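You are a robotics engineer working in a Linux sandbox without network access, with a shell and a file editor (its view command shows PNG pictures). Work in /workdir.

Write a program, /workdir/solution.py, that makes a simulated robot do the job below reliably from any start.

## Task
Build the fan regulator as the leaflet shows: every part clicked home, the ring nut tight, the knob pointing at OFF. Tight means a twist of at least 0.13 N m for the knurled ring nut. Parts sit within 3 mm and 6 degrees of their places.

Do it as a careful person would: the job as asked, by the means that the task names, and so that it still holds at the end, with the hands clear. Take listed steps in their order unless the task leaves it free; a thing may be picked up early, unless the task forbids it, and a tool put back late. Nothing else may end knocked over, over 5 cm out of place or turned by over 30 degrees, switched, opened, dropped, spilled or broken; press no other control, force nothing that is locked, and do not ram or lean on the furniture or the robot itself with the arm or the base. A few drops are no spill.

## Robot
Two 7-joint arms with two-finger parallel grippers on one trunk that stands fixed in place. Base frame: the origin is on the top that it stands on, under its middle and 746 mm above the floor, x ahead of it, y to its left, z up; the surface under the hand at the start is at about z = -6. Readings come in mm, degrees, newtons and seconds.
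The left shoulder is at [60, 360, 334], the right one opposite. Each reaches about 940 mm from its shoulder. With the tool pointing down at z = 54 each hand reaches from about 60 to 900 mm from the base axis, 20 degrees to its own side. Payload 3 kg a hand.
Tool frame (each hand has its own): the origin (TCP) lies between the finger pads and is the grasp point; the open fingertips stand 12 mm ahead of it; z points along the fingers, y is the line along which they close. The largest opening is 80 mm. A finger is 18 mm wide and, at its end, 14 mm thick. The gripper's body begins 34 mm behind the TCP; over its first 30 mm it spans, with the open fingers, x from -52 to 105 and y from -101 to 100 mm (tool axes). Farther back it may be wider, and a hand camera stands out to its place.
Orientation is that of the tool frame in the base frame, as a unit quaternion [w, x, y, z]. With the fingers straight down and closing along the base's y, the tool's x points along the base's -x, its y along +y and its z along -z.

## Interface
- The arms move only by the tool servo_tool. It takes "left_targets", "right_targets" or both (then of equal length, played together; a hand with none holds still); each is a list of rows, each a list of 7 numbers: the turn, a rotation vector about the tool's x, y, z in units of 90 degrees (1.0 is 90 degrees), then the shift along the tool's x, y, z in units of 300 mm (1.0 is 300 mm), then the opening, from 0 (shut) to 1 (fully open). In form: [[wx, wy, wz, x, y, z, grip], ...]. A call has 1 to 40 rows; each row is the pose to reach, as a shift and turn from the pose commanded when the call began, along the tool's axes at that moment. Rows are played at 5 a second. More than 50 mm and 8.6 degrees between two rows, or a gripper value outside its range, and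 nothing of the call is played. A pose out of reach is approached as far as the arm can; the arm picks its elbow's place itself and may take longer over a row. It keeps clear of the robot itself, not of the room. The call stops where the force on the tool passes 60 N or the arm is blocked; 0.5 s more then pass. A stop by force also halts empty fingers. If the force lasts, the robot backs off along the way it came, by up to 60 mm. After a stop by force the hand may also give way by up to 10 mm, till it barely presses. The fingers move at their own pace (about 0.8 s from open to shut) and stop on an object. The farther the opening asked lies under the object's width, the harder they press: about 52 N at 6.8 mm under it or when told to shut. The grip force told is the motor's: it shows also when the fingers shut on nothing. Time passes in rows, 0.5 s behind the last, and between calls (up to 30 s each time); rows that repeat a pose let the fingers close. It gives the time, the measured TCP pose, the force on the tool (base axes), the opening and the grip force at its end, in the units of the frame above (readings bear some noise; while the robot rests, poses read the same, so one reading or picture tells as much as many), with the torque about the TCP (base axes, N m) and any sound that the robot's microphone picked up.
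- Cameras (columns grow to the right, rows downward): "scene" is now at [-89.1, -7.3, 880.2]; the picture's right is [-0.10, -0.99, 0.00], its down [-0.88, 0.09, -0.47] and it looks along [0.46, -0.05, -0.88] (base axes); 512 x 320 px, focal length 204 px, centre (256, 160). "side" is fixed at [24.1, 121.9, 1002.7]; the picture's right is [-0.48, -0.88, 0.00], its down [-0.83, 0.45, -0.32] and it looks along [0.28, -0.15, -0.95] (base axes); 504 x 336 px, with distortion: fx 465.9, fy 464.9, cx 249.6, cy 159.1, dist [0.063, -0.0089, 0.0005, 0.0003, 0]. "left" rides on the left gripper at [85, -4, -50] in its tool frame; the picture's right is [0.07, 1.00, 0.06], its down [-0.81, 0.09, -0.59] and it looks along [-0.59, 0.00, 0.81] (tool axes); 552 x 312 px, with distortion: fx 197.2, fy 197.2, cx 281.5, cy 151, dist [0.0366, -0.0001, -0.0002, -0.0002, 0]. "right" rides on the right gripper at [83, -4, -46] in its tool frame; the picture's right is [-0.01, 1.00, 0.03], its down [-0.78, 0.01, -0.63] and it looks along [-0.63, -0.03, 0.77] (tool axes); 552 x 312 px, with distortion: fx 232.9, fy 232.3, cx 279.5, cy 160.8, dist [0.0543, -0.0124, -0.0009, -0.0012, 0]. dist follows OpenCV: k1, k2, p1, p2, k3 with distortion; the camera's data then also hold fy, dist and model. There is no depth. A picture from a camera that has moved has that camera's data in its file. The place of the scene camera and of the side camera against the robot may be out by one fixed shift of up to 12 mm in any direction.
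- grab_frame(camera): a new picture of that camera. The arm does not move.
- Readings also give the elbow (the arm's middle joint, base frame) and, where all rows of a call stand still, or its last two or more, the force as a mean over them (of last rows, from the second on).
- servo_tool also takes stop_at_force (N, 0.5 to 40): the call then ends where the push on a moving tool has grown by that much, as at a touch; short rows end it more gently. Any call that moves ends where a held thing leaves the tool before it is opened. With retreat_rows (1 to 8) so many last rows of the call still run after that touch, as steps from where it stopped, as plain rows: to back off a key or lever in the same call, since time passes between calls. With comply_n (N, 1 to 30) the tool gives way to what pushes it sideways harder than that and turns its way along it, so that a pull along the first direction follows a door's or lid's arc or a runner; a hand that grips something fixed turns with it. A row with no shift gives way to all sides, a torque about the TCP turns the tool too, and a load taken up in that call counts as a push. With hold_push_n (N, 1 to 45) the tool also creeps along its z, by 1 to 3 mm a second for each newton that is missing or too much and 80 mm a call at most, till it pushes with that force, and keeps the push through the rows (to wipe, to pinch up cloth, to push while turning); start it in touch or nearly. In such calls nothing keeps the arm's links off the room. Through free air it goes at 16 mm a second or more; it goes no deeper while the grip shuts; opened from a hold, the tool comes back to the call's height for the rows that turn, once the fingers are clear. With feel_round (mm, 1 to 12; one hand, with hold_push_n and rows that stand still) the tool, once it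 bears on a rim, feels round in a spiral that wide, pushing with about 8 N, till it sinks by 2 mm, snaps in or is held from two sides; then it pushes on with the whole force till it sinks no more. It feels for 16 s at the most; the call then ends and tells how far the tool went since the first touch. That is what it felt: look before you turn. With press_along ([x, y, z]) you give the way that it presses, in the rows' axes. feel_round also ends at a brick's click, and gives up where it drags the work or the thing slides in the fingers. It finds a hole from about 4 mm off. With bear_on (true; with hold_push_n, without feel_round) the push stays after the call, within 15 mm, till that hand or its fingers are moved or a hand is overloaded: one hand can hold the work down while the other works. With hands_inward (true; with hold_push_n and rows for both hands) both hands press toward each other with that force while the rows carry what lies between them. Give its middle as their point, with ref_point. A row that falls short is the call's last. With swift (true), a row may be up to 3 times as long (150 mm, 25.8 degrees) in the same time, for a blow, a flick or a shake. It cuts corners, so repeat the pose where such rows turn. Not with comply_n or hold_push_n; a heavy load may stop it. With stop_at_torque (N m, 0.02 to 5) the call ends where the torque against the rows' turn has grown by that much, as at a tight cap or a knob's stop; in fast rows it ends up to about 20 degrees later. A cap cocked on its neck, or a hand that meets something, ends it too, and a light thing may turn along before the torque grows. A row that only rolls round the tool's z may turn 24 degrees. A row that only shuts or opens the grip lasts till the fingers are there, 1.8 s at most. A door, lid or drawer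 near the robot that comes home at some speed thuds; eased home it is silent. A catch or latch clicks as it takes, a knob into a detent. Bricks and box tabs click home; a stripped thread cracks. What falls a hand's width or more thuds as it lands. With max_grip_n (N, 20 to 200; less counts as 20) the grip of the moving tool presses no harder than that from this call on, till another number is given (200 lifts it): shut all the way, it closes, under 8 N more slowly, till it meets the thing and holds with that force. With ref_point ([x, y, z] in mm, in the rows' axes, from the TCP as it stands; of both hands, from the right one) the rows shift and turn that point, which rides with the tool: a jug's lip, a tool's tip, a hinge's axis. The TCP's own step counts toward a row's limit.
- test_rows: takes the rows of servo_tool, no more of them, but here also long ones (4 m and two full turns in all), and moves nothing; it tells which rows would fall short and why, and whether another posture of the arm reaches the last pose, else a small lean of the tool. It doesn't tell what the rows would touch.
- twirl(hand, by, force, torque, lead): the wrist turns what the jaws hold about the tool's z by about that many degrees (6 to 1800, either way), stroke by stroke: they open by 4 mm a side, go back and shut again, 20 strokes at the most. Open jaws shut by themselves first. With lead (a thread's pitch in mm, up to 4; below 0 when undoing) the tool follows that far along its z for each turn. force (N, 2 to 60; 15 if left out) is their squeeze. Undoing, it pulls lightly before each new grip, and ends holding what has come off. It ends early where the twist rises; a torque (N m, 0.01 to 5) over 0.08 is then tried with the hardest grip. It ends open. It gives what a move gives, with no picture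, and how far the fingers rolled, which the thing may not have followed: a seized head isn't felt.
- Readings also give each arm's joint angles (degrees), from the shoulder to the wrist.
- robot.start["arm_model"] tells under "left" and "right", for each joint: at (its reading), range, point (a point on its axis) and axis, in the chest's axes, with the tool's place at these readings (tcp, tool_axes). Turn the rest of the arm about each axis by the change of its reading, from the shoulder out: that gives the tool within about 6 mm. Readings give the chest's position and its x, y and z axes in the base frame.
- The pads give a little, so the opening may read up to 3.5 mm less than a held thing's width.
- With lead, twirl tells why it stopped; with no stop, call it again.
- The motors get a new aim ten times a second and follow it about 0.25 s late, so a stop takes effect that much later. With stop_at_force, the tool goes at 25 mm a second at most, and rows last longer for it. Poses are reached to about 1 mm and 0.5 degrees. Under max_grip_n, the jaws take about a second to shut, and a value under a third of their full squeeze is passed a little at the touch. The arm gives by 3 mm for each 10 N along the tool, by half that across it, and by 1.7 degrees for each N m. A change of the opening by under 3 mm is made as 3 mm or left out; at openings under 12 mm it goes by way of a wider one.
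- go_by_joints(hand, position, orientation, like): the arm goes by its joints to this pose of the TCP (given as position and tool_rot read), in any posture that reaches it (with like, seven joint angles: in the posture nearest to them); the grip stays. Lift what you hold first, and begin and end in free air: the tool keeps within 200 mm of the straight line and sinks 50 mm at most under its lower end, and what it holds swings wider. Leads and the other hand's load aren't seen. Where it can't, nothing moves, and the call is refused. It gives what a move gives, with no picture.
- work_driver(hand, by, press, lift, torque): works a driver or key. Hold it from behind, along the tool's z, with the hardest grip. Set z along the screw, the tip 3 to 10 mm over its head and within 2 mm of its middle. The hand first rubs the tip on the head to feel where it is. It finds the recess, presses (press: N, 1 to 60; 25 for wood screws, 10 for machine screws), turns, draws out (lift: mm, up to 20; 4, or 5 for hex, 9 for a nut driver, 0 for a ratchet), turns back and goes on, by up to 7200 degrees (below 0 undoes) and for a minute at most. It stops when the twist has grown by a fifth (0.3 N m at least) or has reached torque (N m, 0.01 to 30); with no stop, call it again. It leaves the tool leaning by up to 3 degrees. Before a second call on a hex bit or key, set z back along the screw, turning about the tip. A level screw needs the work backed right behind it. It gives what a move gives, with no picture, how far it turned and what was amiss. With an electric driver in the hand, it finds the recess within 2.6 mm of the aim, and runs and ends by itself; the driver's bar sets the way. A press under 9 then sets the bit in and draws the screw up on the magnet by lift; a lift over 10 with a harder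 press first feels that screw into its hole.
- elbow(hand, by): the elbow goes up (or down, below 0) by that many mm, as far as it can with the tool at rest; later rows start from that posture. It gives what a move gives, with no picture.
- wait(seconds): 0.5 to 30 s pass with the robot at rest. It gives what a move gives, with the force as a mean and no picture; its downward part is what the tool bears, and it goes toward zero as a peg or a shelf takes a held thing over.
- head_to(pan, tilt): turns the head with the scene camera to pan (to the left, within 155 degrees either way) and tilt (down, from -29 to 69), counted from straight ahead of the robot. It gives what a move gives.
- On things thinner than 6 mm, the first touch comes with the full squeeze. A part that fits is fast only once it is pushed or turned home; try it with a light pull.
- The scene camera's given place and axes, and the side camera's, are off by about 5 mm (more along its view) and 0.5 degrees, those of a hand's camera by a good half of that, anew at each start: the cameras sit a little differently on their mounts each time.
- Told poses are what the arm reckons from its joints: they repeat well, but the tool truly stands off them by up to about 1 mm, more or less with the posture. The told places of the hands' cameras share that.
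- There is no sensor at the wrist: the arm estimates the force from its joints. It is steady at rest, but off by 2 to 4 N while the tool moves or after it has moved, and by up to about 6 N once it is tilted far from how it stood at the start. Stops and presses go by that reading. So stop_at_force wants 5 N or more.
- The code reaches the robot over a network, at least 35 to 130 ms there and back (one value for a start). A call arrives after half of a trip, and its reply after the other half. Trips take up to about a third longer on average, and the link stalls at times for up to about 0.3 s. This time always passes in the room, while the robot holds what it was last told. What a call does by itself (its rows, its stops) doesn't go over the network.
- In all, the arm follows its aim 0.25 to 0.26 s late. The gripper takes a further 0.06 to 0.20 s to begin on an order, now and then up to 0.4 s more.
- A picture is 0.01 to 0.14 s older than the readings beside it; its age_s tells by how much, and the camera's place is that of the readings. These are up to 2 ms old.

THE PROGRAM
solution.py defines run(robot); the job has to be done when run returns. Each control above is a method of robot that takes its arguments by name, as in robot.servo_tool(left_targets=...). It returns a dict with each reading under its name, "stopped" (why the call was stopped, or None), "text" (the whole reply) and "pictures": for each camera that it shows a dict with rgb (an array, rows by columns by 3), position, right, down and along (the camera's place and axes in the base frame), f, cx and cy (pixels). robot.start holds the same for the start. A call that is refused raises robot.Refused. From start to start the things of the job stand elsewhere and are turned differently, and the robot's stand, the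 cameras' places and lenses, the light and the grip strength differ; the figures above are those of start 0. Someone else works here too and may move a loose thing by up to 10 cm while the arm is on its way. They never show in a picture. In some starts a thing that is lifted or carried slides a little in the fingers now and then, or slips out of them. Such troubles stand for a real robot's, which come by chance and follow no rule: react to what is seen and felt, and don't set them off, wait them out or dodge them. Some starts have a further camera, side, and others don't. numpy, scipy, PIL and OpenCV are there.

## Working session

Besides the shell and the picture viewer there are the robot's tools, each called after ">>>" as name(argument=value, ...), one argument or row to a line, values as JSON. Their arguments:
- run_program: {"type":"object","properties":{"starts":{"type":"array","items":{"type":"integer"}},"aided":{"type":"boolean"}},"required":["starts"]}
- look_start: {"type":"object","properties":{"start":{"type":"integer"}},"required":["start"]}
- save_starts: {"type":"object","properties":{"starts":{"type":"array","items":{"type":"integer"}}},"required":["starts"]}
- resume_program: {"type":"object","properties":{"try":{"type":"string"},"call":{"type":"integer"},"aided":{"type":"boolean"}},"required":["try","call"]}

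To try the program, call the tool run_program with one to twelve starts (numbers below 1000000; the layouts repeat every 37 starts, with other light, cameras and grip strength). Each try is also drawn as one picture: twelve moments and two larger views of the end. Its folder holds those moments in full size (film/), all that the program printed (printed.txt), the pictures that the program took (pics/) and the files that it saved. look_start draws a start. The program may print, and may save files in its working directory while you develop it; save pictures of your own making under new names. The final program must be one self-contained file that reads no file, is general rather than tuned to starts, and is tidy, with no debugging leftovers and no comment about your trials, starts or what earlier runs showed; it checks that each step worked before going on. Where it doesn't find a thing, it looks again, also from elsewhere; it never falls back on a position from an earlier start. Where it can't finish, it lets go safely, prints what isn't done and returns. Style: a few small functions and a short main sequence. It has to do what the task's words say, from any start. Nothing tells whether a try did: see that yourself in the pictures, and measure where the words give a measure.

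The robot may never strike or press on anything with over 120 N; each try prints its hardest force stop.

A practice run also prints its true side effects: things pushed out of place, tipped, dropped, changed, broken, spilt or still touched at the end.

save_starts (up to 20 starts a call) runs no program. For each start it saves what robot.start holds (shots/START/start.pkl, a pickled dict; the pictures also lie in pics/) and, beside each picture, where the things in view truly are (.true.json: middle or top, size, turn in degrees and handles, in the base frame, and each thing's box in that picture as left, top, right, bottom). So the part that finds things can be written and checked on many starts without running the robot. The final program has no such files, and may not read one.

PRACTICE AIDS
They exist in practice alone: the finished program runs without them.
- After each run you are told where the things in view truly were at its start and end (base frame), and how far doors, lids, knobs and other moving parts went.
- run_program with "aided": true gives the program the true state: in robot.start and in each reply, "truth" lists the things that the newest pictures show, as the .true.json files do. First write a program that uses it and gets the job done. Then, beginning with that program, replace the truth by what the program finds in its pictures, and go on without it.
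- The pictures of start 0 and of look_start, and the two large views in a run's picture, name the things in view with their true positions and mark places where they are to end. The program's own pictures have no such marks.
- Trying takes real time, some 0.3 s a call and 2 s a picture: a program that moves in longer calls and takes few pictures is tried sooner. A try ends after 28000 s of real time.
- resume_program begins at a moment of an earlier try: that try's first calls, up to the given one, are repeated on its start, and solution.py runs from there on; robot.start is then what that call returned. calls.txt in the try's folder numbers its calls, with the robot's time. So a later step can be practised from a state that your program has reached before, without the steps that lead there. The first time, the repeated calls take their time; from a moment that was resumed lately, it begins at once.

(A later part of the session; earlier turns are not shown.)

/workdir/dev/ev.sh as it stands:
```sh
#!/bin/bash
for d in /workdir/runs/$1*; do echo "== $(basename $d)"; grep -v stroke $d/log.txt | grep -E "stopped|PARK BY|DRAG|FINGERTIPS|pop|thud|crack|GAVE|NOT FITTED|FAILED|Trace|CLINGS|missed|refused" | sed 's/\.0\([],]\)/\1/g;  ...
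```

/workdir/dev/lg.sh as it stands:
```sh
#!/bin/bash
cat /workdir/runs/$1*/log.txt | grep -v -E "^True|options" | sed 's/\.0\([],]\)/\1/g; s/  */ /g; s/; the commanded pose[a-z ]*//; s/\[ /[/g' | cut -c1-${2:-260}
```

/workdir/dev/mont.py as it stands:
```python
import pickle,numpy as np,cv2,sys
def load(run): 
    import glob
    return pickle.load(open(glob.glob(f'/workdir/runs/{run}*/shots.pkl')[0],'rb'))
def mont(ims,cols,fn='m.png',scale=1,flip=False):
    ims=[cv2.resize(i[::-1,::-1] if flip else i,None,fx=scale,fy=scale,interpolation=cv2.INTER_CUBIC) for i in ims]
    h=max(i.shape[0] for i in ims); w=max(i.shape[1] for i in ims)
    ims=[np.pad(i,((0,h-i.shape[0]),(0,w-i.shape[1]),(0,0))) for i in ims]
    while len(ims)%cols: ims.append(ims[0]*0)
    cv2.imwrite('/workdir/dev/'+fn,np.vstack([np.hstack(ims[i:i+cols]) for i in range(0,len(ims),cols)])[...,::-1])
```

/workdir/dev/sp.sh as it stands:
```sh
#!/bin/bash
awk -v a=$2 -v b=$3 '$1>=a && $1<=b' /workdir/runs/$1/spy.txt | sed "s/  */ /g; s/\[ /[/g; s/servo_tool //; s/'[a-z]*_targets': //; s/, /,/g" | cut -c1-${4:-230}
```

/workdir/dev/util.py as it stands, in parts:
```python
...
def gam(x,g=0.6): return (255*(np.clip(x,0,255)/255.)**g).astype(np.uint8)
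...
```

```bash
cd /workdir/dev; ./ev.sh 066 30 | grep -v twirl | cut -c1-140; for d in ../runs/066_*; do echo $d $(grep -n "stroke" $d/log.txt | awk '{n=gsub(/pop/,"pop"); printf "%d",n}'); done; grep -h "force" ../runs/066_*/spy.txt | grep -v "stop_at_force" | cut -c1-220
```

```text
== 066_start1026
 FAILED the part did not come up with the hand t262 call 155
 FAILED the medium capacitor does not go into its seat t1028 call 683
 inspect 202 q0.61/0.61 [-0.1 -0.1 0.8] [0.2 0.6 -0.6] pop snap @[354.5 161.7 52.4] tilt 1
 FINGERTIPS rotary switch
 FINGERTIPS dial plate
 NOT FITTED UNSEATED
== 066_start1033
 inspect 136 q0.64/0.64 [-0.2 0.1 1. ] [-0.4 0.2 2.9] pop snap @[369.6 102.6 55.1] tilt 0
 FINGERTIPS rotary switch
 FINGERTIPS dial plate
== 066_start1037
 lower stopped [0.22 0.25 21.09] [-0.6 0.7 -0.4] stopped in row 5 (right hand): the held thing left the tool31
 FAILED the hand met something on its way down t258 call 140
 stopped stopped in row 22 (left hand): the held thing left the tool[274.1 48.9 79. ] [68.9 15.2 3.5 147.6 -65.5 56.4 -20.6]
 FAILED the part slipped out t862 call 523
 inspect 166 q0.82/0.82 [0.1 -0.1 0.2] [0.1 -0.1 0.3] pop snap @[357.8 -89.7 53.3] tilt 0
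 FINGERTIPS rotary switch
 FINGERTIPS dial plate
== 066_start1038
 put down CLINGS [-0.13 0.01 0.64] [1.9 -0.1 1.4] 19.0
== 066_start1039
 stopped stopped in row 3 (left hand): the arm was blocked (arm near the other arm)[216. -283.9 99.6] [52.8 40.6 26.3 100.2 -24.5 44.7 -28.9
 travel missed left [230.44 -262.79 75.82] [216. -283.9 99.6] [52.8 40.6 26.3 100.2 -24.5 44.7 -28.9] stopped in row 3 (left hand): the arm 
 inspect 139 q0.91/0.90 [0.2 -0. 0.5] [0.3 -0. -0.4] pop snap @[352.3 36.9 52.1] tilt 0
 FINGERTIPS rotary switch
 FINGERTIPS dial plate
== 066_start1040
 lower stopped [0.38 -0.2 36.27] [0.9 -2.6 3.2] None 125
 FAILED the hand met something on its way down t1265 call 760
== 066_start1041
== 066_start1042
 PARK BY JOINTS right [321.6 223. 102.1] [85.5 35.6 -20.9 106.5 18. 41. 54.5]
== 066_start1044
 FAILED the part can't be carried there t257 call 154
 DRAG right [0. 45. 0.] [0.08 -0.63 -0.46] [-1.8 0.4 3.4] 139
 DRAG right [-11.65 43.47 0. ] [-0.18 0.15 -0.26] [-0.7 0.3 2. ] 144
== 066_start1046
 stopped stopped in row 7 (right hand): the held thing left the tool[251.5 132.5 114.5] [65.3 41.3 9. 91.3 -14.6 93.3 -37.2]
 FAILED the part slipped out t510 call 311 thud
 touch [-0.4 -0.3 1.1] [-0.4 -1.2 3.1] thud 72 @[334.4 -18.2 27. ] tilt 0
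 press 40.2/7 40.2/7 39.2/14 thud snap
 inspect 73 q0.78/0.78 [-0.1 -0.1 -0.1] [-0.2 -0.1 -0.3] thud snap @[334.4 -18.1 26.8] tilt 0
 stopped stopped in row 16 (right hand): the held thing left the tool[223.6 40.7 77.9] [66.8 30.2 13.4 121. -36.6 77.5 -14.8]
 FAILED the part slipped out t882 call 536 thud
 stopped stopped in row 4 (left hand): the arm was blocked (arm near the other arm)[217.7 51.6 137.8] [46.6 27.4 36.8 120.5 -42.3 87.4 -13.9
 travel missed right [273.59 156.72 77.34] [217.7 51.6 137.8] [46.6 27.4 36.8 120.5 -42.3 87.4 -13.9] stopped in row 4 (left hand): the arm 
 touch [-0.3 0.2 0.9] [1.3 -0.4 2.6] thud 114 @[329.9 31.3 29. ] tilt 0
 press 43.4/7 43.2/14 42.3/16 thud snap
 inspect 115 q0.85/0.85 [-0.3 0.2 -0.4] [-0.4 0.8 0.6] thud snap @[329.8 31.5 28.6] tilt 1
 stopped stopped in row 6 (right hand): the held thing left the tool[256.9 75.8 121.8] [88.5 11.3 -21.8 141.6 9.4 28.4 34.9]
 FAILED the part slipped out t1221 call 749 thud
 touch [0. 0.4 1.1] [-0.5 0. 1.4] thud 142 @[337.2 -44.4 27. ] tilt 0
 press 40.3/6 39.5/27 38.1/29 thud snap
 inspect 143 q0.77/0.78 [-0.1 -0. 0.7] [-0.4 -0.2 -0.1] thud snap @[337.5 -44.4 27.7] tilt 0
 stopped stopped in row 1 (left hand): the held thing left the tool[412.4 -269.1 73.7] [72.1 50.3 -14.4 82.9 14.7 48.4 -18.8]
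 FAILED the part slipped out t1589 call 988
== 066_start1048
 FAILED the large capacitor is not where it seemed to be t674 call 433
== 066_start6
 PARK BY JOINTS right [317.6 186.5 81.2] [91.2 34.9 -26.6 114. 25.4 36.8 47.6]
 NOT FITTED UNSEATED
 PARK BY JOINTS right [317.5 230.2 94.2] [88.7 37.9 -23.9 104.9 22.1 41.8 52.4]
 NOT FITTED UNSEATED
 FAILED the terminal block is not where it seemed to be t957 call 625
 inspect 179 q0.63/0.63 [-0.1 -0.1 0.8] [-0.4 0.3 0.1] pop snap pop snap @[309.2 181.9 48.7] tilt 0
 FINGERTIPS rotary switch
 FINGERTIPS dial plate
 NOT FITTED UNSEATED
../runs/066_start1026 00000000111
../runs/066_start1033 01111111111
../runs/066_start1037 01111111111
../runs/066_start1038 00000000000
../runs/066_start1039 01111111111
../runs/066_start1040 000000000000
../runs/066_start1041 00000000000
../runs/066_start1042 000000000000
../runs/066_start1044 00000000000
../runs/066_start1046 000000000000
../runs/066_start1048 0000000000000
../runs/066_start6 011111111112
1313 t2040 twirl r {'by': 80, 'force': 30, 'torque': 0.25, 'lead': np.float64(1.4083670718646542)} [354.5, 161.5, 62.0] [0.1, 0.0, -1.4] [-0.09, 0.14, -0.04] 32.5 0.2 [72, 34, -11, 116, 12, 32, -24] the twist at the wris
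1318 t2057 twirl r {'by': 80, 'force': 30, 'torque': 0.25, 'lead': np.float64(1.4083670718646542)} [354.6, 162.1, 62.2] [-0.3, 0.5, -0.5] [-0.02, 0.11, -0.03] 32.5 0.0 [70, 33, -9, 116, 10, 31, -24] the twist at the wris
1348 t2096 servo_tool r {'right_targets': 1} [359.9, 164.0, 81.2] [-0.8, 0.3, -1.0] [-0.1, 0.08, 0.02] 0.0 0.0 [65, 31, -5, 115, 5, 34, -35] stopped in row 1 (right hand): the force on the tool passed its limit at 63 N (
841 t1361 twirl l {'by': 80, 'force': 30, 'torque': 0.25, 'lead': np.float64(1.3944926747907873)} [369.7, 102.9, 64.5] [0.0, -0.7, 1.8] [0.13, -0.14, -0.03] 32.3 0.1 [26, 12, 11, 154, -11, 14, -50] the twist at the wrist
846 t1376 twirl l {'by': 80, 'force': 30, 'torque': 0.25, 'lead': np.float64(1.3944926747907873)} [369.7, 103.1, 64.3] [0.8, -0.4, 1.0] [0.28, 0.03, -0.04] 32.3 0.1 [26, 12, 12, 155, -10, 14, -50] the twist at the wrist 
875 t1414 servo_tool l {'left_targets': 2} [375.9, 101.3, 84.3] [1.0, -2.3, 1.5] [0.27, 0.05, -0.07] 0.0 0.0 [29, 9, 10, 154, -5, 17, -50] stopped in row 2 (left hand): the force on the tool passed its limit at 60 N (the
969 t1632 twirl l {'by': 80, 'force': 30, 'torque': 0.25, 'lead': np.float64(1.4140845149521528)} [357.9, -90.2, 64.3] [-2.0, -1.4, 0.4] [0.09, -0.02, -0.11] 32.6 0.0 [41, 27, 15, 128, -15, 26, -64] the twist at the wris
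974 t1649 twirl l {'by': 80, 'force': 30, 'torque': 0.25, 'lead': np.float64(1.4140845149521528)} [357.5, -90.0, 64.0] [-0.2, -1.3, 1.4] [0.2, 0.09, -0.14] 32.6 0.0 [39, 27, 16, 128, -16, 26, -64] the twist at the wrist 
1006 t1690 servo_tool l {'left_targets': 1} [363.0, -90.0, 82.9] [-2.1, 0.9, 7.6] [0.07, 0.11, -0.17] 0.0 23.7 [47, 24, 9, 129, -7, 28, -22] stopped in row 1 (left hand): the force on the tool passed its limit at 62 N (t
835 t1374 twirl l {'by': 80, 'force': 30, 'torque': 0.25, 'lead': np.float64(1.454293564014392)} [341.5, 69.5, 63.5] [-0.4, 1.0, 0.6] [-0.17, -0.14, 0.15] 34.0 0.1 [47, 12, -1, 154, -1, 13, -64] the twist at the wrist ro
841 t1392 twirl l {'by': 80, 'force': 30, 'torque': 0.25, 'lead': np.float64(1.454293564014392)} [341.1, 69.5, 63.4] [-1.2, 0.4, -0.6] [-0.14, -0.2, 0.04] 34.3 0.0 [44, 12, 2, 154, -2, 14, -67] the twist at the wrist ros
886 t1486 twirl l {'by': 80, 'force': 30, 'torque': 0.25, 'lead': np.float64(1.454553139695999)} [352.5, 37.7, 62.4] [0.4, 0.4, 0.0] [-0.16, 0.0, 0.06] 31.9 0.1 [24, 17, 20, 148, -20, 17, -35] the twist at the wrist rose
894 t1504 twirl l {'by': 80, 'force': 30, 'torque': 0.25, 'lead': np.float64(1.454553139695999)} [352.4, 37.9, 62.7] [-0.3, 2.5, -0.1] [-0.36, -0.17, 0.06] 31.9 0.1 [23, 17, 21, 148, -21, 17, -37] the twist at the wrist 
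955 t1643 twirl r {'by': 80, 'force': 30, 'torque': 0.25, 'lead': np.float64(1.4045694345149844)} [332.4, 40.3, 59.7] [-0.7, 0.2, -0.7] [-0.03, -0.1, 0.12] 32.3 0.0 [72, 22, -14, 139, 16, 20, 24]  {'fingers rolled': 80.0
969 t1684 twirl r {'by': 80, 'force': 30, 'torque': 0.25, 'lead': np.float64(1.4045694345149844)} [332.7, 39.9, 60.1] [-0.8, -0.3, -0.2] [0.0, -0.15, 0.16] 32.3 0.0 [59, 21, -3, 140, 3, 19, -15] the twist at the wrist ro
978 t1706 twirl r {'by': 80, 'force': 30, 'torque': 0.25, 'lead': np.float64(1.4045694345149844)} [332.9, 40.6, 59.9] [0.0, -0.4, 0.7] [0.11, -0.09, 0.14] 32.3 0.1 [56, 21, 0, 139, 0, 20, -13] the twist at the wrist rose
800 t1329 twirl l {'by': 80, 'force': 30, 'torque': 0.25, 'lead': np.float64(1.479252526130366)} [357.9, -4.3, 62.5] [1.9, 1.0, 0.1] [-0.4, 0.37, -0.34] 34.5 0.0 [55, 19, -4, 142, 3, 19, -66] the twist at the wrist rose 
805 t1345 twirl l {'by': 80, 'force': 30, 'torque': 0.25, 'lead': np.float64(1.479252526130366)} [358.0, -4.2, 62.4] [2.7, 1.7, 0.0] [-0.38, 0.37, -0.1] 34.5 0.1 [54, 19, -3, 142, 2, 19, -65] the twist at the wrist rose 
847 t1354 twirl r {'by': 80, 'force': 30, 'torque': 0.25, 'lead': np.float64(1.4069403618273677)} [308.7, 181.6, 59.1] [0.0, -0.3, 1.1] [-0.06, -0.12, 0.04] 31.5 0.1 [78, 34, -13, 116, 14, 31, 26]  {'fingers rolled': 80.
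861 t1389 twirl r {'by': 80, 'force': 30, 'torque': 0.25, 'lead': np.float64(1.4069403618273677)} [308.7, 182.4, 59.6] [-0.8, -0.6, 0.1] [-0.01, -0.11, 0.25] 31.5 0.0 [61, 33, 4, 116, -4, 30, -39] the twist at the wrist 
870 t1407 twirl r {'by': 80, 'force': 30, 'torque': 0.25, 'lead': np.float64(1.4069403618273677)} [309.2, 181.7, 59.4] [-0.4, -0.8, 1.5] [0.09, -0.01, 0.09] 31.5 0.1 [61, 33, 5, 116, -4, 31, -39] the twist at the wrist r
1051 t1818 twirl l {'by': 80, 'force': 30, 'torque': 0.25, 'lead': np.float64(1.4329063398692912)} [328.2, 21.6, 58.2] [-1.0, 2.6, -0.6] [-0.18, -0.16, 0.07] 33.8 0.0 [42, 16, 8, 149, -9, 15, -54] the twist at the wrist 
1056 t1835 twirl l {'by': 80, 'force': 30, 'torque': 0.25, 'lead': np.float64(1.4329063398692912)} [328.2, 22.1, 58.1] [0.4, 4.3, -1.1] [-0.26, -0.03, 0.13] 33.0 0.1 [40, 16, 9, 149, -10, 15, -55] the twist at the wrist 
1235 t2018 twirl l {'by': 80, 'force': 30, 'torque': 0.25, 'lead': np.float64(1.4795218567526351)} [331.3, 5.4, 62.6] [-0.4, 0.0, -0.6] [0.2, -0.06, 0.02] 34.8 0.0 [0, 26, 45, 144, -46, 25, -92]  {'stops so far': 1, 'fin
1250 t2054 twirl l {'by': 80, 'force': 30, 'torque': 0.25, 'lead': np.float64(1.4795218567526351)} [331.5, 5.0, 62.6] [-1.8, -0.3, -0.4] [0.16, -0.05, -0.03] 32.7 0.0 [17, 20, 30, 145, -30, 20, -25] the twist at the wris
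1259 t2072 twirl l {'by': 80, 'force': 30, 'torque': 0.25, 'lead': np.float64(1.4795218567526351)} [331.4, 5.5, 62.5] [-2.1, -0.9, -0.1] [0.26, -0.08, 0.03] 32.7 0.0 [18, 20, 30, 145, -30, 20, -24] the twist at the wrist
962 t1527 twirl l {'by': 80, 'force': 30, 'torque': 0.25, 'lead': np.float64(1.4607014958241764)} [344.6, 9.4, 58.2] [0.3, 1.8, 0.9] [-0.08, 0.08, 0.21] 32.3 0.1 [23, 20, 24, 145, -25, 19, -107]  {'fingers rolled': 80.0,
981 t1562 twirl l {'by': 80, 'force': 30, 'torque': 0.25, 'lead': np.float64(1.4607014958241764)} [344.3, 9.2, 58.5] [0.9, 0.1, 0.4] [0.26, 0.08, 0.14] 34.3 0.0 [17, 21, 29, 144, -32, 20, -102]  {'fingers rolled': 80.0, 
997 t1601 twirl l {'by': 80, 'force': 30, 'torque': 0.25, 'lead': np.float64(1.4607014958241764)} [344.4, 8.9, 58.9] [0.9, -0.9, -1.2] [0.01, 0.24, 0.03] 32.3 0.0 [29, 19, 18, 145, -20, 18, -39] the twist at the wrist ro
1002 t1615 twirl l {'by': 80, 'force': 30, 'torque': 0.25, 'lead': np.float64(1.4607014958241764)} [344.4, 8.8, 58.9] [0.3, 1.2, -1.7] [-0.04, 0.09, 0.14] 32.3 0.0 [29, 19, 19, 145, -20, 18, -39] the twist at the wrist r
542 t839 servo_tool r {'right_targets': 2} [311.1, 209.6, 41.5] [-0.5, 0.6, 0.4] [-0.07, -0.21, -0.12] 24.5 35.7 [55, 39, 11, 110, -13, 32, -17] stopped in row 2 (right hand): the force on the tool passed its limit at 62
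1110 t1762 twirl r {'by': 80, 'force': 30, 'torque': 0.25, 'lead': np.float64(1.4065860659793983)} [308.9, 181.9, 58.6] [-1.1, 0.9, 0.0] [-0.18, -0.14, -0.08] 32.3 0.0 [69, 33, -4, 116, 4, 31, 32]  {'stops so far': '1, t
1127 t1800 twirl r {'by': 80, 'force': 30, 'torque': 0.25, 'lead': np.float64(1.4065860659793983)} [308.8, 182.6, 59.0] [-0.7, 0.8, -0.3] [-0.21, -0.11, -0.19] 32.5 0.1 [77, 34, -12, 116, 13, 31, -39] the twist at the wr
1133 t1816 twirl r {'by': 80, 'force': 30, 'torque': 0.25, 'lead': np.float64(1.4065860659793983)} [309.1, 182.2, 59.1] [-1.3, 1.9, 0.5] [-0.19, -0.21, -0.22] 32.5 0.1 [76, 34, -10, 116, 11, 31, -40] the twist at the wri
1160 t1849 servo_tool r {'right_targets': 2} [314.7, 184.1, 79.4] [-1.2, 0.7, 1.7] [-0.15, -0.31, -0.16] 0.0 0.2 [74, 31, -9, 116, 10, 33, -34] stopped in row 2 (right hand): the force on the tool passed its limit at 61 
```

```bash
cd /workdir/dev && ./lg.sh 066_start1026 170 | sed -n '/^medium cap/,/^large cap/p; /^knob/,$p' | grep -vE " short |ELBOW|stroke| stock "; echo ======; ./lg.sh 066_start6 170 | sed -n '/^small cap/,/^terminal/p; /^knob/,$p' | grep -vE " short |ELBOW|stroke| stock "
```

```text
medium capacitor t824 call 494
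 locate ['l80', 'l82'] q0.90 a0.89 @[285.1 380.6 11.4] tilt 90
 picked left tilt 50->-25 cost -2.8 w 19.6/20.3 t864 call 513
 put down [-0.08 -0.34 0.96] [-6.8 1.5 13.8] 19.6
 locate ['l83', 'l85'] q0.74 a0.90 @[278.2 -50.6 14. ] tilt 0
 untwist left [50. -15. -28. 69. -9. 123. 18.] UNWIND ODD [19.4 -2.4 -8.6 48.5 -0.6 133.7 10.7]
 picked right tilt 0->0 cost -7.7 FINAL w 19.6/20.3 t926 call 550
 load 86 q0.69/0.69 [-0.02 -0. -0.89] [-0. 0.1 -0. ] @[354.5 205. 88.1] tilt 0
 host 1 q0.91/0.91 [0.6 -0.4] [0.]
 touch [-0.3 0.1 3.8] [-0.4 -0.4 1. ] 87 @[353. 204.8 29.1] tilt 0
 touch [-0.6 0.2 3.6] [-0.5 0. 0.9] 88 @[353. 204.8 29.1] tilt 0
 touch [1.2 -0.1 3.7] [-0.7 0. 1. ] 89 @[353. 204.8 29.1] tilt 0
 touch [-2.2 0.5 6. ] [-0.1 0. 0.8] 90 @[353. 204.8 29.1] tilt 0
 touch [-0.1 0.4 5.3] [-0.6 0.1 0.8] 91 @[353. 204.8 29.1] tilt 0
 touch [-0.9 -1.2 6.2] [0.1 -0.1 0.6] 92 @[353. 204.8 29.1] tilt 0
 touch [-0.5 0.5 3.7] [-0.6 -0.3 1.1] 93 @[353. 204.8 29.1] tilt 0
 touch [0.6 -1.1 6.1] [0.3 -0.1 1.5] 94 @[353. 204.8 29.1] tilt 0
 touch [-0.3 -0.2 3.6] [-0.1 0.6 1.4] 95 @[353. 204.8 29.1] tilt 0
 touch [1.5 -0.1 6.2] [-0.4 0.7 1.2] 96 @[353. 204.8 29.1] tilt 0
 touch [1.6 1. 6.2] [-0.9 0.9 1.5] 97 @[353. 204.8 29.1] tilt 0
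 touch [0. 1.9 6.3] [-0.9 0.9 2.1] 98 @[353. 204.8 29.1] tilt 0
 touch [-1. 2.3 6.2] [-0.9 0.5 0.4] 99 @[353. 204.8 29.1] tilt 0
 touch [-1.5 1.9 6.2] [-0.7 1. -0.3] 100 @[353. 204.8 29.1] tilt 0
 touch [-2.6 0.7 5.9] [-1. 0.9 -0.2] 101 @[353. 204.8 29.1] tilt 0
 touch [-2.5 -0.1 6.3] [-1. 0. 0.5] 102 @[353. 204.8 29.1] tilt 0
 touch [-2. -1.4 6.3] [-0.1 0.3 0.8] 103 @[353. 204.8 29.1] tilt 0
 touch [-0.5 -1.8 6.1] [-0.4 -0.3 0.9] 104 @[353. 204.8 29.1] tilt 0
 touch [-0.5 -2. 6. ] [-1.2 -0.1 1.5] 105 @[353. 204.8 29.1] tilt 0
 touch [0.4 -1.7 6. ] [-1.1 0.6 1.4] 106 @[353. 204.8 29.1] tilt 0
 touch [1.1 -1.3 6.2] [-1.1 -0.2 1.2] 107 @[353. 204.8 29.1] tilt 0
 FAILED the medium capacitor does not go into its seat t1028 call 683
 put down [-0.05 -0.53 1.28] [-1.2 0.3 -0.2] 19.6
 host 3 q0.88/0.88 [0.3 0.1] [0.1]
 locate ['r108', 'r110'] q0.34 a-1.00 @[353.4 205.4 33.5] tilt 0
 untwist right [50. -15. -28. 69. -8. 124. 18.] 
 locate ['l119', 'l121'] q0.68 a0.93 @[277.8 -51.4 14. ] tilt 0
 picked left tilt 0->-0 cost -7.7 FINAL w 19.6/20.3 t1154 call 766
 load 122 q0.69/0.69 [0.01 -0. 0.8 ] [-0. 0. 0.] @[353.1 204.3 87.4] tilt 0
 host 1 q0.92/0.92 [0.2 0.4] [-0.]
 touch [-0.2 -0. 0.5] [-0.4 -1.2 0.4] 123 @[353.9 204.4 28.3] tilt 0
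 press 41.1/9 41.0/16 40.1/20 snap
 host 3 q0.71/0.71 [0.2 0.2] [-0.2]
 inspect 124 q0.80/0.82 [-0.3 0.1 -0.6] [-0.1 -0.7 -0.4] snap @[354. 204.9 27.6] tilt 1
 FITTED seated
large capacitor t1187 call 790
knob t2110 call 1363
 locate ['r205', 'r207'] q0.64 a0.71 @[193.3 119.7 5.2] tilt 0
 picked right tilt 0->0 cost -7.6 FINAL w 26.2/28.2 t2139 call 1380
 load 208 q0.77/0.77 [-0.23 0.02 0.27] [0.1 1.2 0.7] @[355.3 162.1 87.2] tilt 1
 host 1 q0.96/0.96 [1. 0.9] [0.6]
 touch [-0. -0.1 11.3] [-0.8 0.7 0.8] 209 @[354.5 161.9 65.9] tilt 0
 touch [-1.1 0.2 0.9] [-0.8 0.3 1.2] 210 @[354.5 161.9 65.9] tilt 0
 press 72.7/6 72.3/18 71.4/23 snap
 host 3 q0.85/0.85 [0.7 1. ] [0.8]
 inspect 211 q0.51/0.52 [-0. 0.3 -0.1] [-0. 0. -4.1] snap @[355.2 163.2 65.7] tilt 0
 NOT FITTED UNSEATED
 locate ['r214', 'r216'] q0.52 a0.36 @[355. 163. 65.8] tilt 0
 picked right tilt 0->0 cost -7.6 FINAL w 26.6/28.2 t2213 call 1436
 press snap
 host 3 q0.84/0.84 [-0.3 -0. ] [0.2]
 inspect 217 q0.51/0.50 [-0. 0.4 0.1] [-0. 0. -2.5] snap @[354.9 163.2 66. ] tilt 0
 FITTED seated
real 2149 cpu 150 pics 220
======
small capacitor t317 call 197
 locate ['r40', 'r42'] q0.79 a0.90 @[377. 303.8 7.8] tilt 90
 picked right tilt 0->0 cost 0.2 w 16.0/16.5 t343 call 213
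 locate ['r43', 'r45'] q0.73 a0.91 @[269.1 -44. 8.3] tilt 90
 picked right tilt 50->-25 cost -2.7 w 16.0/16.5 t387 call 245
 locate ['r46', 'r48'] q0.69 a0.98 @[328.2 -25.5 10.6] tilt 0
 picked right tilt 0->0 cost -7.6 FINAL w 16.0/16.5 t422 call 270
 load 49 q0.77/0.77 [-0.01 0.01 0.17] [0. 0.1 -0. ] @[309.5 160.6 83.1] tilt 0
 host 1 q0.92/0.92 [0.1 0.1] [0.]
 touch [0.3 -0.4 -0.1] [-1.2 0.8 2.4] snap 50 @[309.8 159.3 24.5] tilt 0
 press snap
 host 3 q0.82/0.82 [-0.1 0.2] [0.]
 inspect 51 q0.70/0.69 [-0.1 0. -0.1] [0.4 -0. -0.7] snap @[309.5 159.5 24.4] tilt 0
 FITTED seated
medium capacitor t452 call 289
 untwist right [52. -15. -30. 69. -9. 124. 18.] 
 locate ['l54', 'l56'] q0.86 a0.56 @[373.1 270.6 9.9] tilt 90
 picked left tilt 15->15 cost 0.5 w 19.7/20.2 t491 call 310
 locate ['l57', 'l59'] q0.84 a0.54 @[271.5 -25.2 9.8] tilt 90
 picked left tilt 50->-25 cost -2.8 w 19.8/20.2 t536 call 337
 locate ['l60', 'l62'] q0.75 a0.82 @[344. -25. 12.9] tilt 0
 untwist left [67. -18. -39. 68. -13. 125. 22.] 
 picked right tilt 0->0 cost -7.7 FINAL w 19.8/20.2 t588 call 370
 load 63 q0.70/0.70 [-0.01 0.02 1.63] [0. 0.1 -0. ] @[310.2 225.1 82.1] tilt 0
 host 1 q0.87/0.87 [-0.3 0. ] [0.1]
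 touch [-0.9 -0. 2.2] [-0.2 0.4 2.2] 64 @[308.3 224.2 25.4] tilt 0
 press 41.9/6 39.4/54 38.7/55 NO CLICK
 host 3 q0.75/0.75 [0. 0.8] [0.1]
 inspect 65 q0.58/0.63 [1. -0.6 1.8] [4. -2.3 -1.4] @[308.7 224.7 27.2] tilt 5
 NOT FITTED UNSEATED
 locate ['r68', 'r70'] q0.65 a0.35 @[309.4 224.6 26.8] tilt 11
 picked right tilt 3->11 cost -3.0 w 8.7/9.0 t662 call 425
 locate ['r71', 'r73'] q0.59 a0.79 @[271.8 -42.5 11.8] tilt 0
 picked right tilt 0->0 cost -7.7 FINAL w 19.8/20.3 t697 call 449
 load 74 q0.70/0.70 [-0.01 0.01 0.24] [0. 0.1 0. ] @[309.5 225.6 84.5] tilt 0
 host 1 q0.92/0.92 [0. 0.] [0.]
 touch [0.2 0.2 -0.5] [-1.5 0.1 0.8] snap 75 @[308.3 225. 25.4] tilt 0
 press snap
 host 3 q0.81/0.81 [0.2 -0. ] [-0.]
 inspect 76 q0.75/0.75 [0. 0.1 -0.4] [-0.4 0.1 -0.8] snap @[308.6 225. 25. ] tilt 0
 FITTED seated
large capacitor t724 call 468
 PARK BY JOINTS right [317.5 230.2 94.2] [88.7 37.9 -23.9 104.9 22.1 41.8 52.4]
 untwist right [93. 20. -30. 99. 11. 64. 59.] UNWIND ODD [27.4 -2.2 -16.4 48.2 -0.8 133.9 10.4]
 locate ['l79', 'l81'] q0.82 a0.83 @[351. 501.5 10.4] tilt 90
 picked left tilt 25->50 cost -3.4 w 24.5/24.9 t758 call 487
 locate ['l82', 'l84'] q0.72 a0.83 @[259.3 -27. 13.7] tilt 0
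 untwist left [47. -14. -27. 69. -8. 124. 17.] UNWIND ODD [19.4 -2.1 -8.9 48.2 -0.2 133.8 10.4]
 picked right tilt 0->-0 cost -7.8 FINAL w 24.5/24.9 t821 call 524
 load 85 q0.72/0.72 [-0.01 0.03 1.77] [-0. 0.2 0. ] @[309.3 208.5 83.8] tilt 0
 host 1 q0.91/0.91 [-0.2 -0.1] [-0.]
 touch [-0.5 0.5 2. ] [-0.9 1.2 1.6] 86 @[308.9 208.1 26.3] tilt 0
 press 41.8/6 41.4/49 41.3/53 NO CLICK
 host 3 q0.68/0.68 [-0. 0.2] [-0.1]
 inspect 87 q0.67/0.67 [2.7 -0.1 2. ] [7.1 -1.1 1. ] @[310.5 208.3 28.3] tilt 7
 NOT FITTED UNSEATED
 locate ['r90', 'r92'] q0.66 a0.22 @[310.7 208.4 28. ] tilt 10
 picked right tilt 10->-1 cost -1.9 w 24.2/24.9 t881 call 572
 locate ['r93', 'r95'] q0.74 a0.87 @[260.4 -61.4 12.9] tilt 0
 picked right tilt 0->0 cost -7.8 FINAL w 24.5/24.9 t913 call 593
 load 96 q0.73/0.73 [-0.02 0.02 0.28] [-0. 0.2 0. ] @[309.9 209.4 85.8] tilt 0
 host 1 q0.90/0.90 [-0.1 -0.2] [0.1]
 touch [0. 0.1 0.7] [-0.8 0.9 1.3] 97 @[308.9 208.3 26.3] tilt 0
 press 37.8/7 37.8/7 36.9/10 snap
 host 3 q0.75/0.75 [-0.1 0.1] [0.1]
 inspect 98 q0.74/0.74 [0. -0.2 -0.2] [0.2 -0.7 -0.3] snap @[308.8 208.3 26.2] tilt 1
 FITTED seated
terminal block t945 call 616
knob t1863 call 1174
 locate ['r182', 'r184'] q0.55 a0.79 @[148.2 36.3 1.3] tilt 0
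 picked right tilt 0->-0 cost -7.6 FINAL w 26.3/28.1 t1896 call 1190
 load 185 q0.54/0.54 [-0.23 0.1 0.2 ] [0.1 1.5 -3.6] @[309.9 181.4 84.2] tilt 1
 host 1 q0.97/0.97 [0.7 1.3] [-0.2]
 touch [-0.2 -0.7 11.3] [-0.6 1.4 1.3] 186 @[309.2 182. 62.1] tilt 0
 touch [0. 0. 0.6] [0. 1. 1.3] 187 @[309.2 182. 62.1] tilt 0
 press 68.7/5 68.4/22 67.5/27 snap
 host 3 q0.81/0.81 [0.4 1. ] [-0.2]
 inspect 188 q0.46/0.47 [-0.3 -0. -0.1] [0. 0. -3.4] snap @[309.4 182.9 62. ] tilt 0
 NOT FITTED UNSEATED
 locate ['r191', 'r193'] q0.45 a0.35 @[309.5 182.8 61.8] tilt 0
 picked right tilt 0->-0 cost -7.6 FINAL w 26.4/28.1 t1962 call 1242
 press snap
 host 3 q0.84/0.84 [0.1 0.2] [0.]
 inspect 194 q0.46/0.46 [-0.1 0.2 -0.3] [-0. 0. -2.4] snap @[309.6 183.4 61.9] tilt 0
 FITTED seated
real 1924 cpu 125 pics 197
```

```bash
cd /workdir/dev && cat util.py | sed -n 1,35p; cat > v4.py <<'EOF'
from util import *
import sys,cv2
ims=[]
for spec in sys.argv[1:]:
    run,ids=spec.split(':'); S=load(run)
    for i in ids.split(','):
        im=gam(S[int(i)]['pic']['rgb'],0.75)[::-1,::-1][0:190,170:380]
        ims.append(cv2.resize(np.ascontiguousarray(im),None,fx=2,fy=2,interpolation=cv2.INTER_CUBIC))
mont(ims,4,flip=False,scale=1)
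EOF
python v4.py 066_start1026:86,87,89,90 066_start6:63,64,85,86; ./sp.sh 066_start1026 548 572 150
```

```text
import pickle,glob,types,numpy as np,cv2
np.set_printoptions(suppress=True,linewidth=200,precision=2)
from mont import mont,load
class A:
    def __init__(s,**k): s.__dict__.update(k)
def views_of(S,View,told=True):
    arms={}
    out=[]
    for s in S:
        a=arms.setdefault(s['side'],A(side=s['side'],mount=s['told'],told_mount=s['told'],width=80))
        if not told: a.mount=s['mount']
        a.width=s['width']; v=View(s['pic'],s['tool'],a); v.tag=s['tag']; v.truth=s.get('truth'); out.append(v)
    return out,arms
def rect(v,T,w,h,res):
    xs,ys=np.meshgrid(np.arange(-w/2,w/2,res),np.arange(h/2,-h/2,-res))
    P=np.stack([xs,ys,0*xs],-1)@T[:3,:3].T+T[:3,3]
    uv=v.project(P).astype(np.float32)
    return np.clip(cv2.remap(v.rgb,uv[...,0],uv[...,1],cv2.INTER_CUBIC),0,255).astype(np.uint8)
def grid(im,w,h,res,step=10):
    im=im.copy()
    for x in np.arange(-(w//2//step)*step,w/2,step):
        for y in np.arange(-(h//2//step)*step,h/2,step):
            cv2.drawMarker(im,(int(round((x+w/2)/res)),int(round((h/2-y)/res))),(255,0,255) if x or y else (255,255,0),cv2.MARKER_CROSS,5)
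    return im
def gam(x,g=0.6): return (255*(np.clip(x,0,255)/255.)**g).astype(np.uint8)
def overlay(M,v,thing,half=60,scale=4,others=(),g=0.7,hh=None):
    hh=hh or half
    e,o=thing.shape.seen_edges(thing.inner(v.camera[:3,3])); P=thing.outer(e[:,:3]); ok=M.in_sight(v,P,others)
    c=v.project(thing.outer((thing.shape.low+thing.shape.high)/2)); c=np.round(c)-[half,hh]
    A=np.array([[scale,0,-c[0]*scale],[0,scale,-c[1]*scale]],float)
    im=gam(cv2.warpAffine(v.rgb,A,(int(2*half*scale),int(2*hh*scale)),flags=cv2.INTER_CUBIC),g)
    for p in (v.project(P[ok])-c)*scale: cv2.circle(im,(int(round(p[0])),int(round(p[1]))),1 if scale>3 else 0,(255,0,255),-1)
    return im[::-1,::-1].copy()
def module(*files):
    m=types.ModuleType('m'); src=''.join(open('/workdir/dev/'+f).read() for f in files); open('/tmp/mod.py','w').write(src); exec(compile(src,'/tmp/mod.py','exec'),m.__dict__); return m
548 t923 r {1} [278.1,-50.4,72.3] [-0.7,-0.8,-0.3] [-0.1,0.05,-0.13] 35.7 0.1 [31,9,20,159,-13,13,-26] 
549 t926 r {6,'stop_at_force': 8} [278.1,-50.9,26.8] [-0.6,0.5,0.3] [-0.12,-0.03,0.05] 35.7 0.1 [41,18,8,156,-25,6,-16] 
550 t926 r {1,'max_grip_n': 200} [278.1,-50.8,26.8] [-0.5,0.6,0.3] [-0.13,-0.02,0.04] 19.6 64.0 [41,18,8,156,-25,6,-16] 
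551 t928 r {4} [278.1,-50.8,81.0] [-0.9,0.1,-0.4] [-0.11,0.11,-0.28] 19.6 64.1 [29,7,23,160,-10,14,-28] 
553 t931 r {11} [354.2,204.9,99.0] [-0.2,-0.1,0.9] [-0.09,0.07,0.02] 19.6 63.7 [41,36,22,107,-20,41,-17] 
555 t933 r {6,'stop_at_force': 8} [353.7,203.7,51.2] [-0.7,0.6,-0.1] [-0.1,0.05,0.18] 19.6 64.1 [43,41,20,106,-22,37,-16] 
556 t935 r {9,'stop_at_force': 6} [353.7,204.4,42.9] [-0.4,-0.4,1.0] [-0.04,0.0,0.08] 19.6 64.5 [43,42,20,106,-23,36,-15] stopped in row 6 (right hand
558 t936 r {1} [353.7,204.3,44.9] [-0.4,-0.3,0.5] [-0.02,0.0,-0.06] 19.6 64.2 [43,42,20,106,-22,36,-15] 
559 t937 r {1,'stop_at_force': 8} [353.7,204.0,46.1] [0.0,0.2,0.3] [-0.08,0.17,-0.13] 19.6 64.1 [44,42,20,106,-23,36,-15] 
560 t938 r {1} [354.0,203.8,45.9] [0.0,0.1,0.1] [-0.06,0.04,-0.03] 19.6 64.1 [43,42,20,106,-22,36,-16] 
561 t938 r {1} [353.9,204.3,44.8] [-0.3,0.1,0.1] [-0.02,-0.02,0.0] 19.6 63.8 [43,42,20,106,-22,36,-15] 
562 t939 r {1} [353.7,204.1,46.0] [-0.3,0.2,-0.3] [-0.03,-0.04,-0.07] 19.6 63.8 [43,42,20,106,-22,36,-16] 
563 t940 r {1} [353.7,204.1,45.9] [-0.3,0.1,-0.3] [-0.01,-0.05,-0.07] 19.6 64.0 [43,42,20,106,-22,36,-16] 
564 t941 r {6,'stop_at_force': 6} [353.8,204.8,42.7] [-0.5,0.0,0.9] [-0.04,0.05,-0.05] 19.6 64.5 [43,42,20,105,-23,36,-15] stopped in row 3 (right han
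566 t942 r {1} [353.4,204.0,45.2] [0.0,-0.2,0.1] [-0.04,0.07,-0.18] 19.6 64.4 [43,42,20,106,-22,36,-15] 
567 t943 r {1,'stop_at_force': 8} [353.6,202.8,46.0] [-0.5,-0.1,-0.2] [-0.15,0.09,-0.11] 19.6 63.7 [43,42,20,106,-23,35,-15] 
568 t944 r {1} [353.5,203.4,45.1] [-0.3,0.5,0.6] [-0.06,0.18,-0.18] 19.6 63.8 [44,42,20,106,-23,36,-15] 
569 t945 r {6,'stop_at_force': 6} [353.6,203.0,42.8] [-0.7,0.0,1.0] [-0.06,0.19,-0.12] 19.6 63.8 [43,42,20,106,-23,36,-15] stopped in row 3 (right han
571 t946 r {1} [353.6,202.9,45.7] [-0.6,-0.1,0.0] [-0.02,0.1,-0.19] 19.6 63.6 [43,42,20,106,-22,36,-15] 
572 t946 r {1,'stop_at_force': 8} [353.7,205.3,45.6] [-0.6,0.1,0.3] [-0.02,0.05,-0.23] 19.6 64.3 [43,42,20,105,-22,36,-15] 
```

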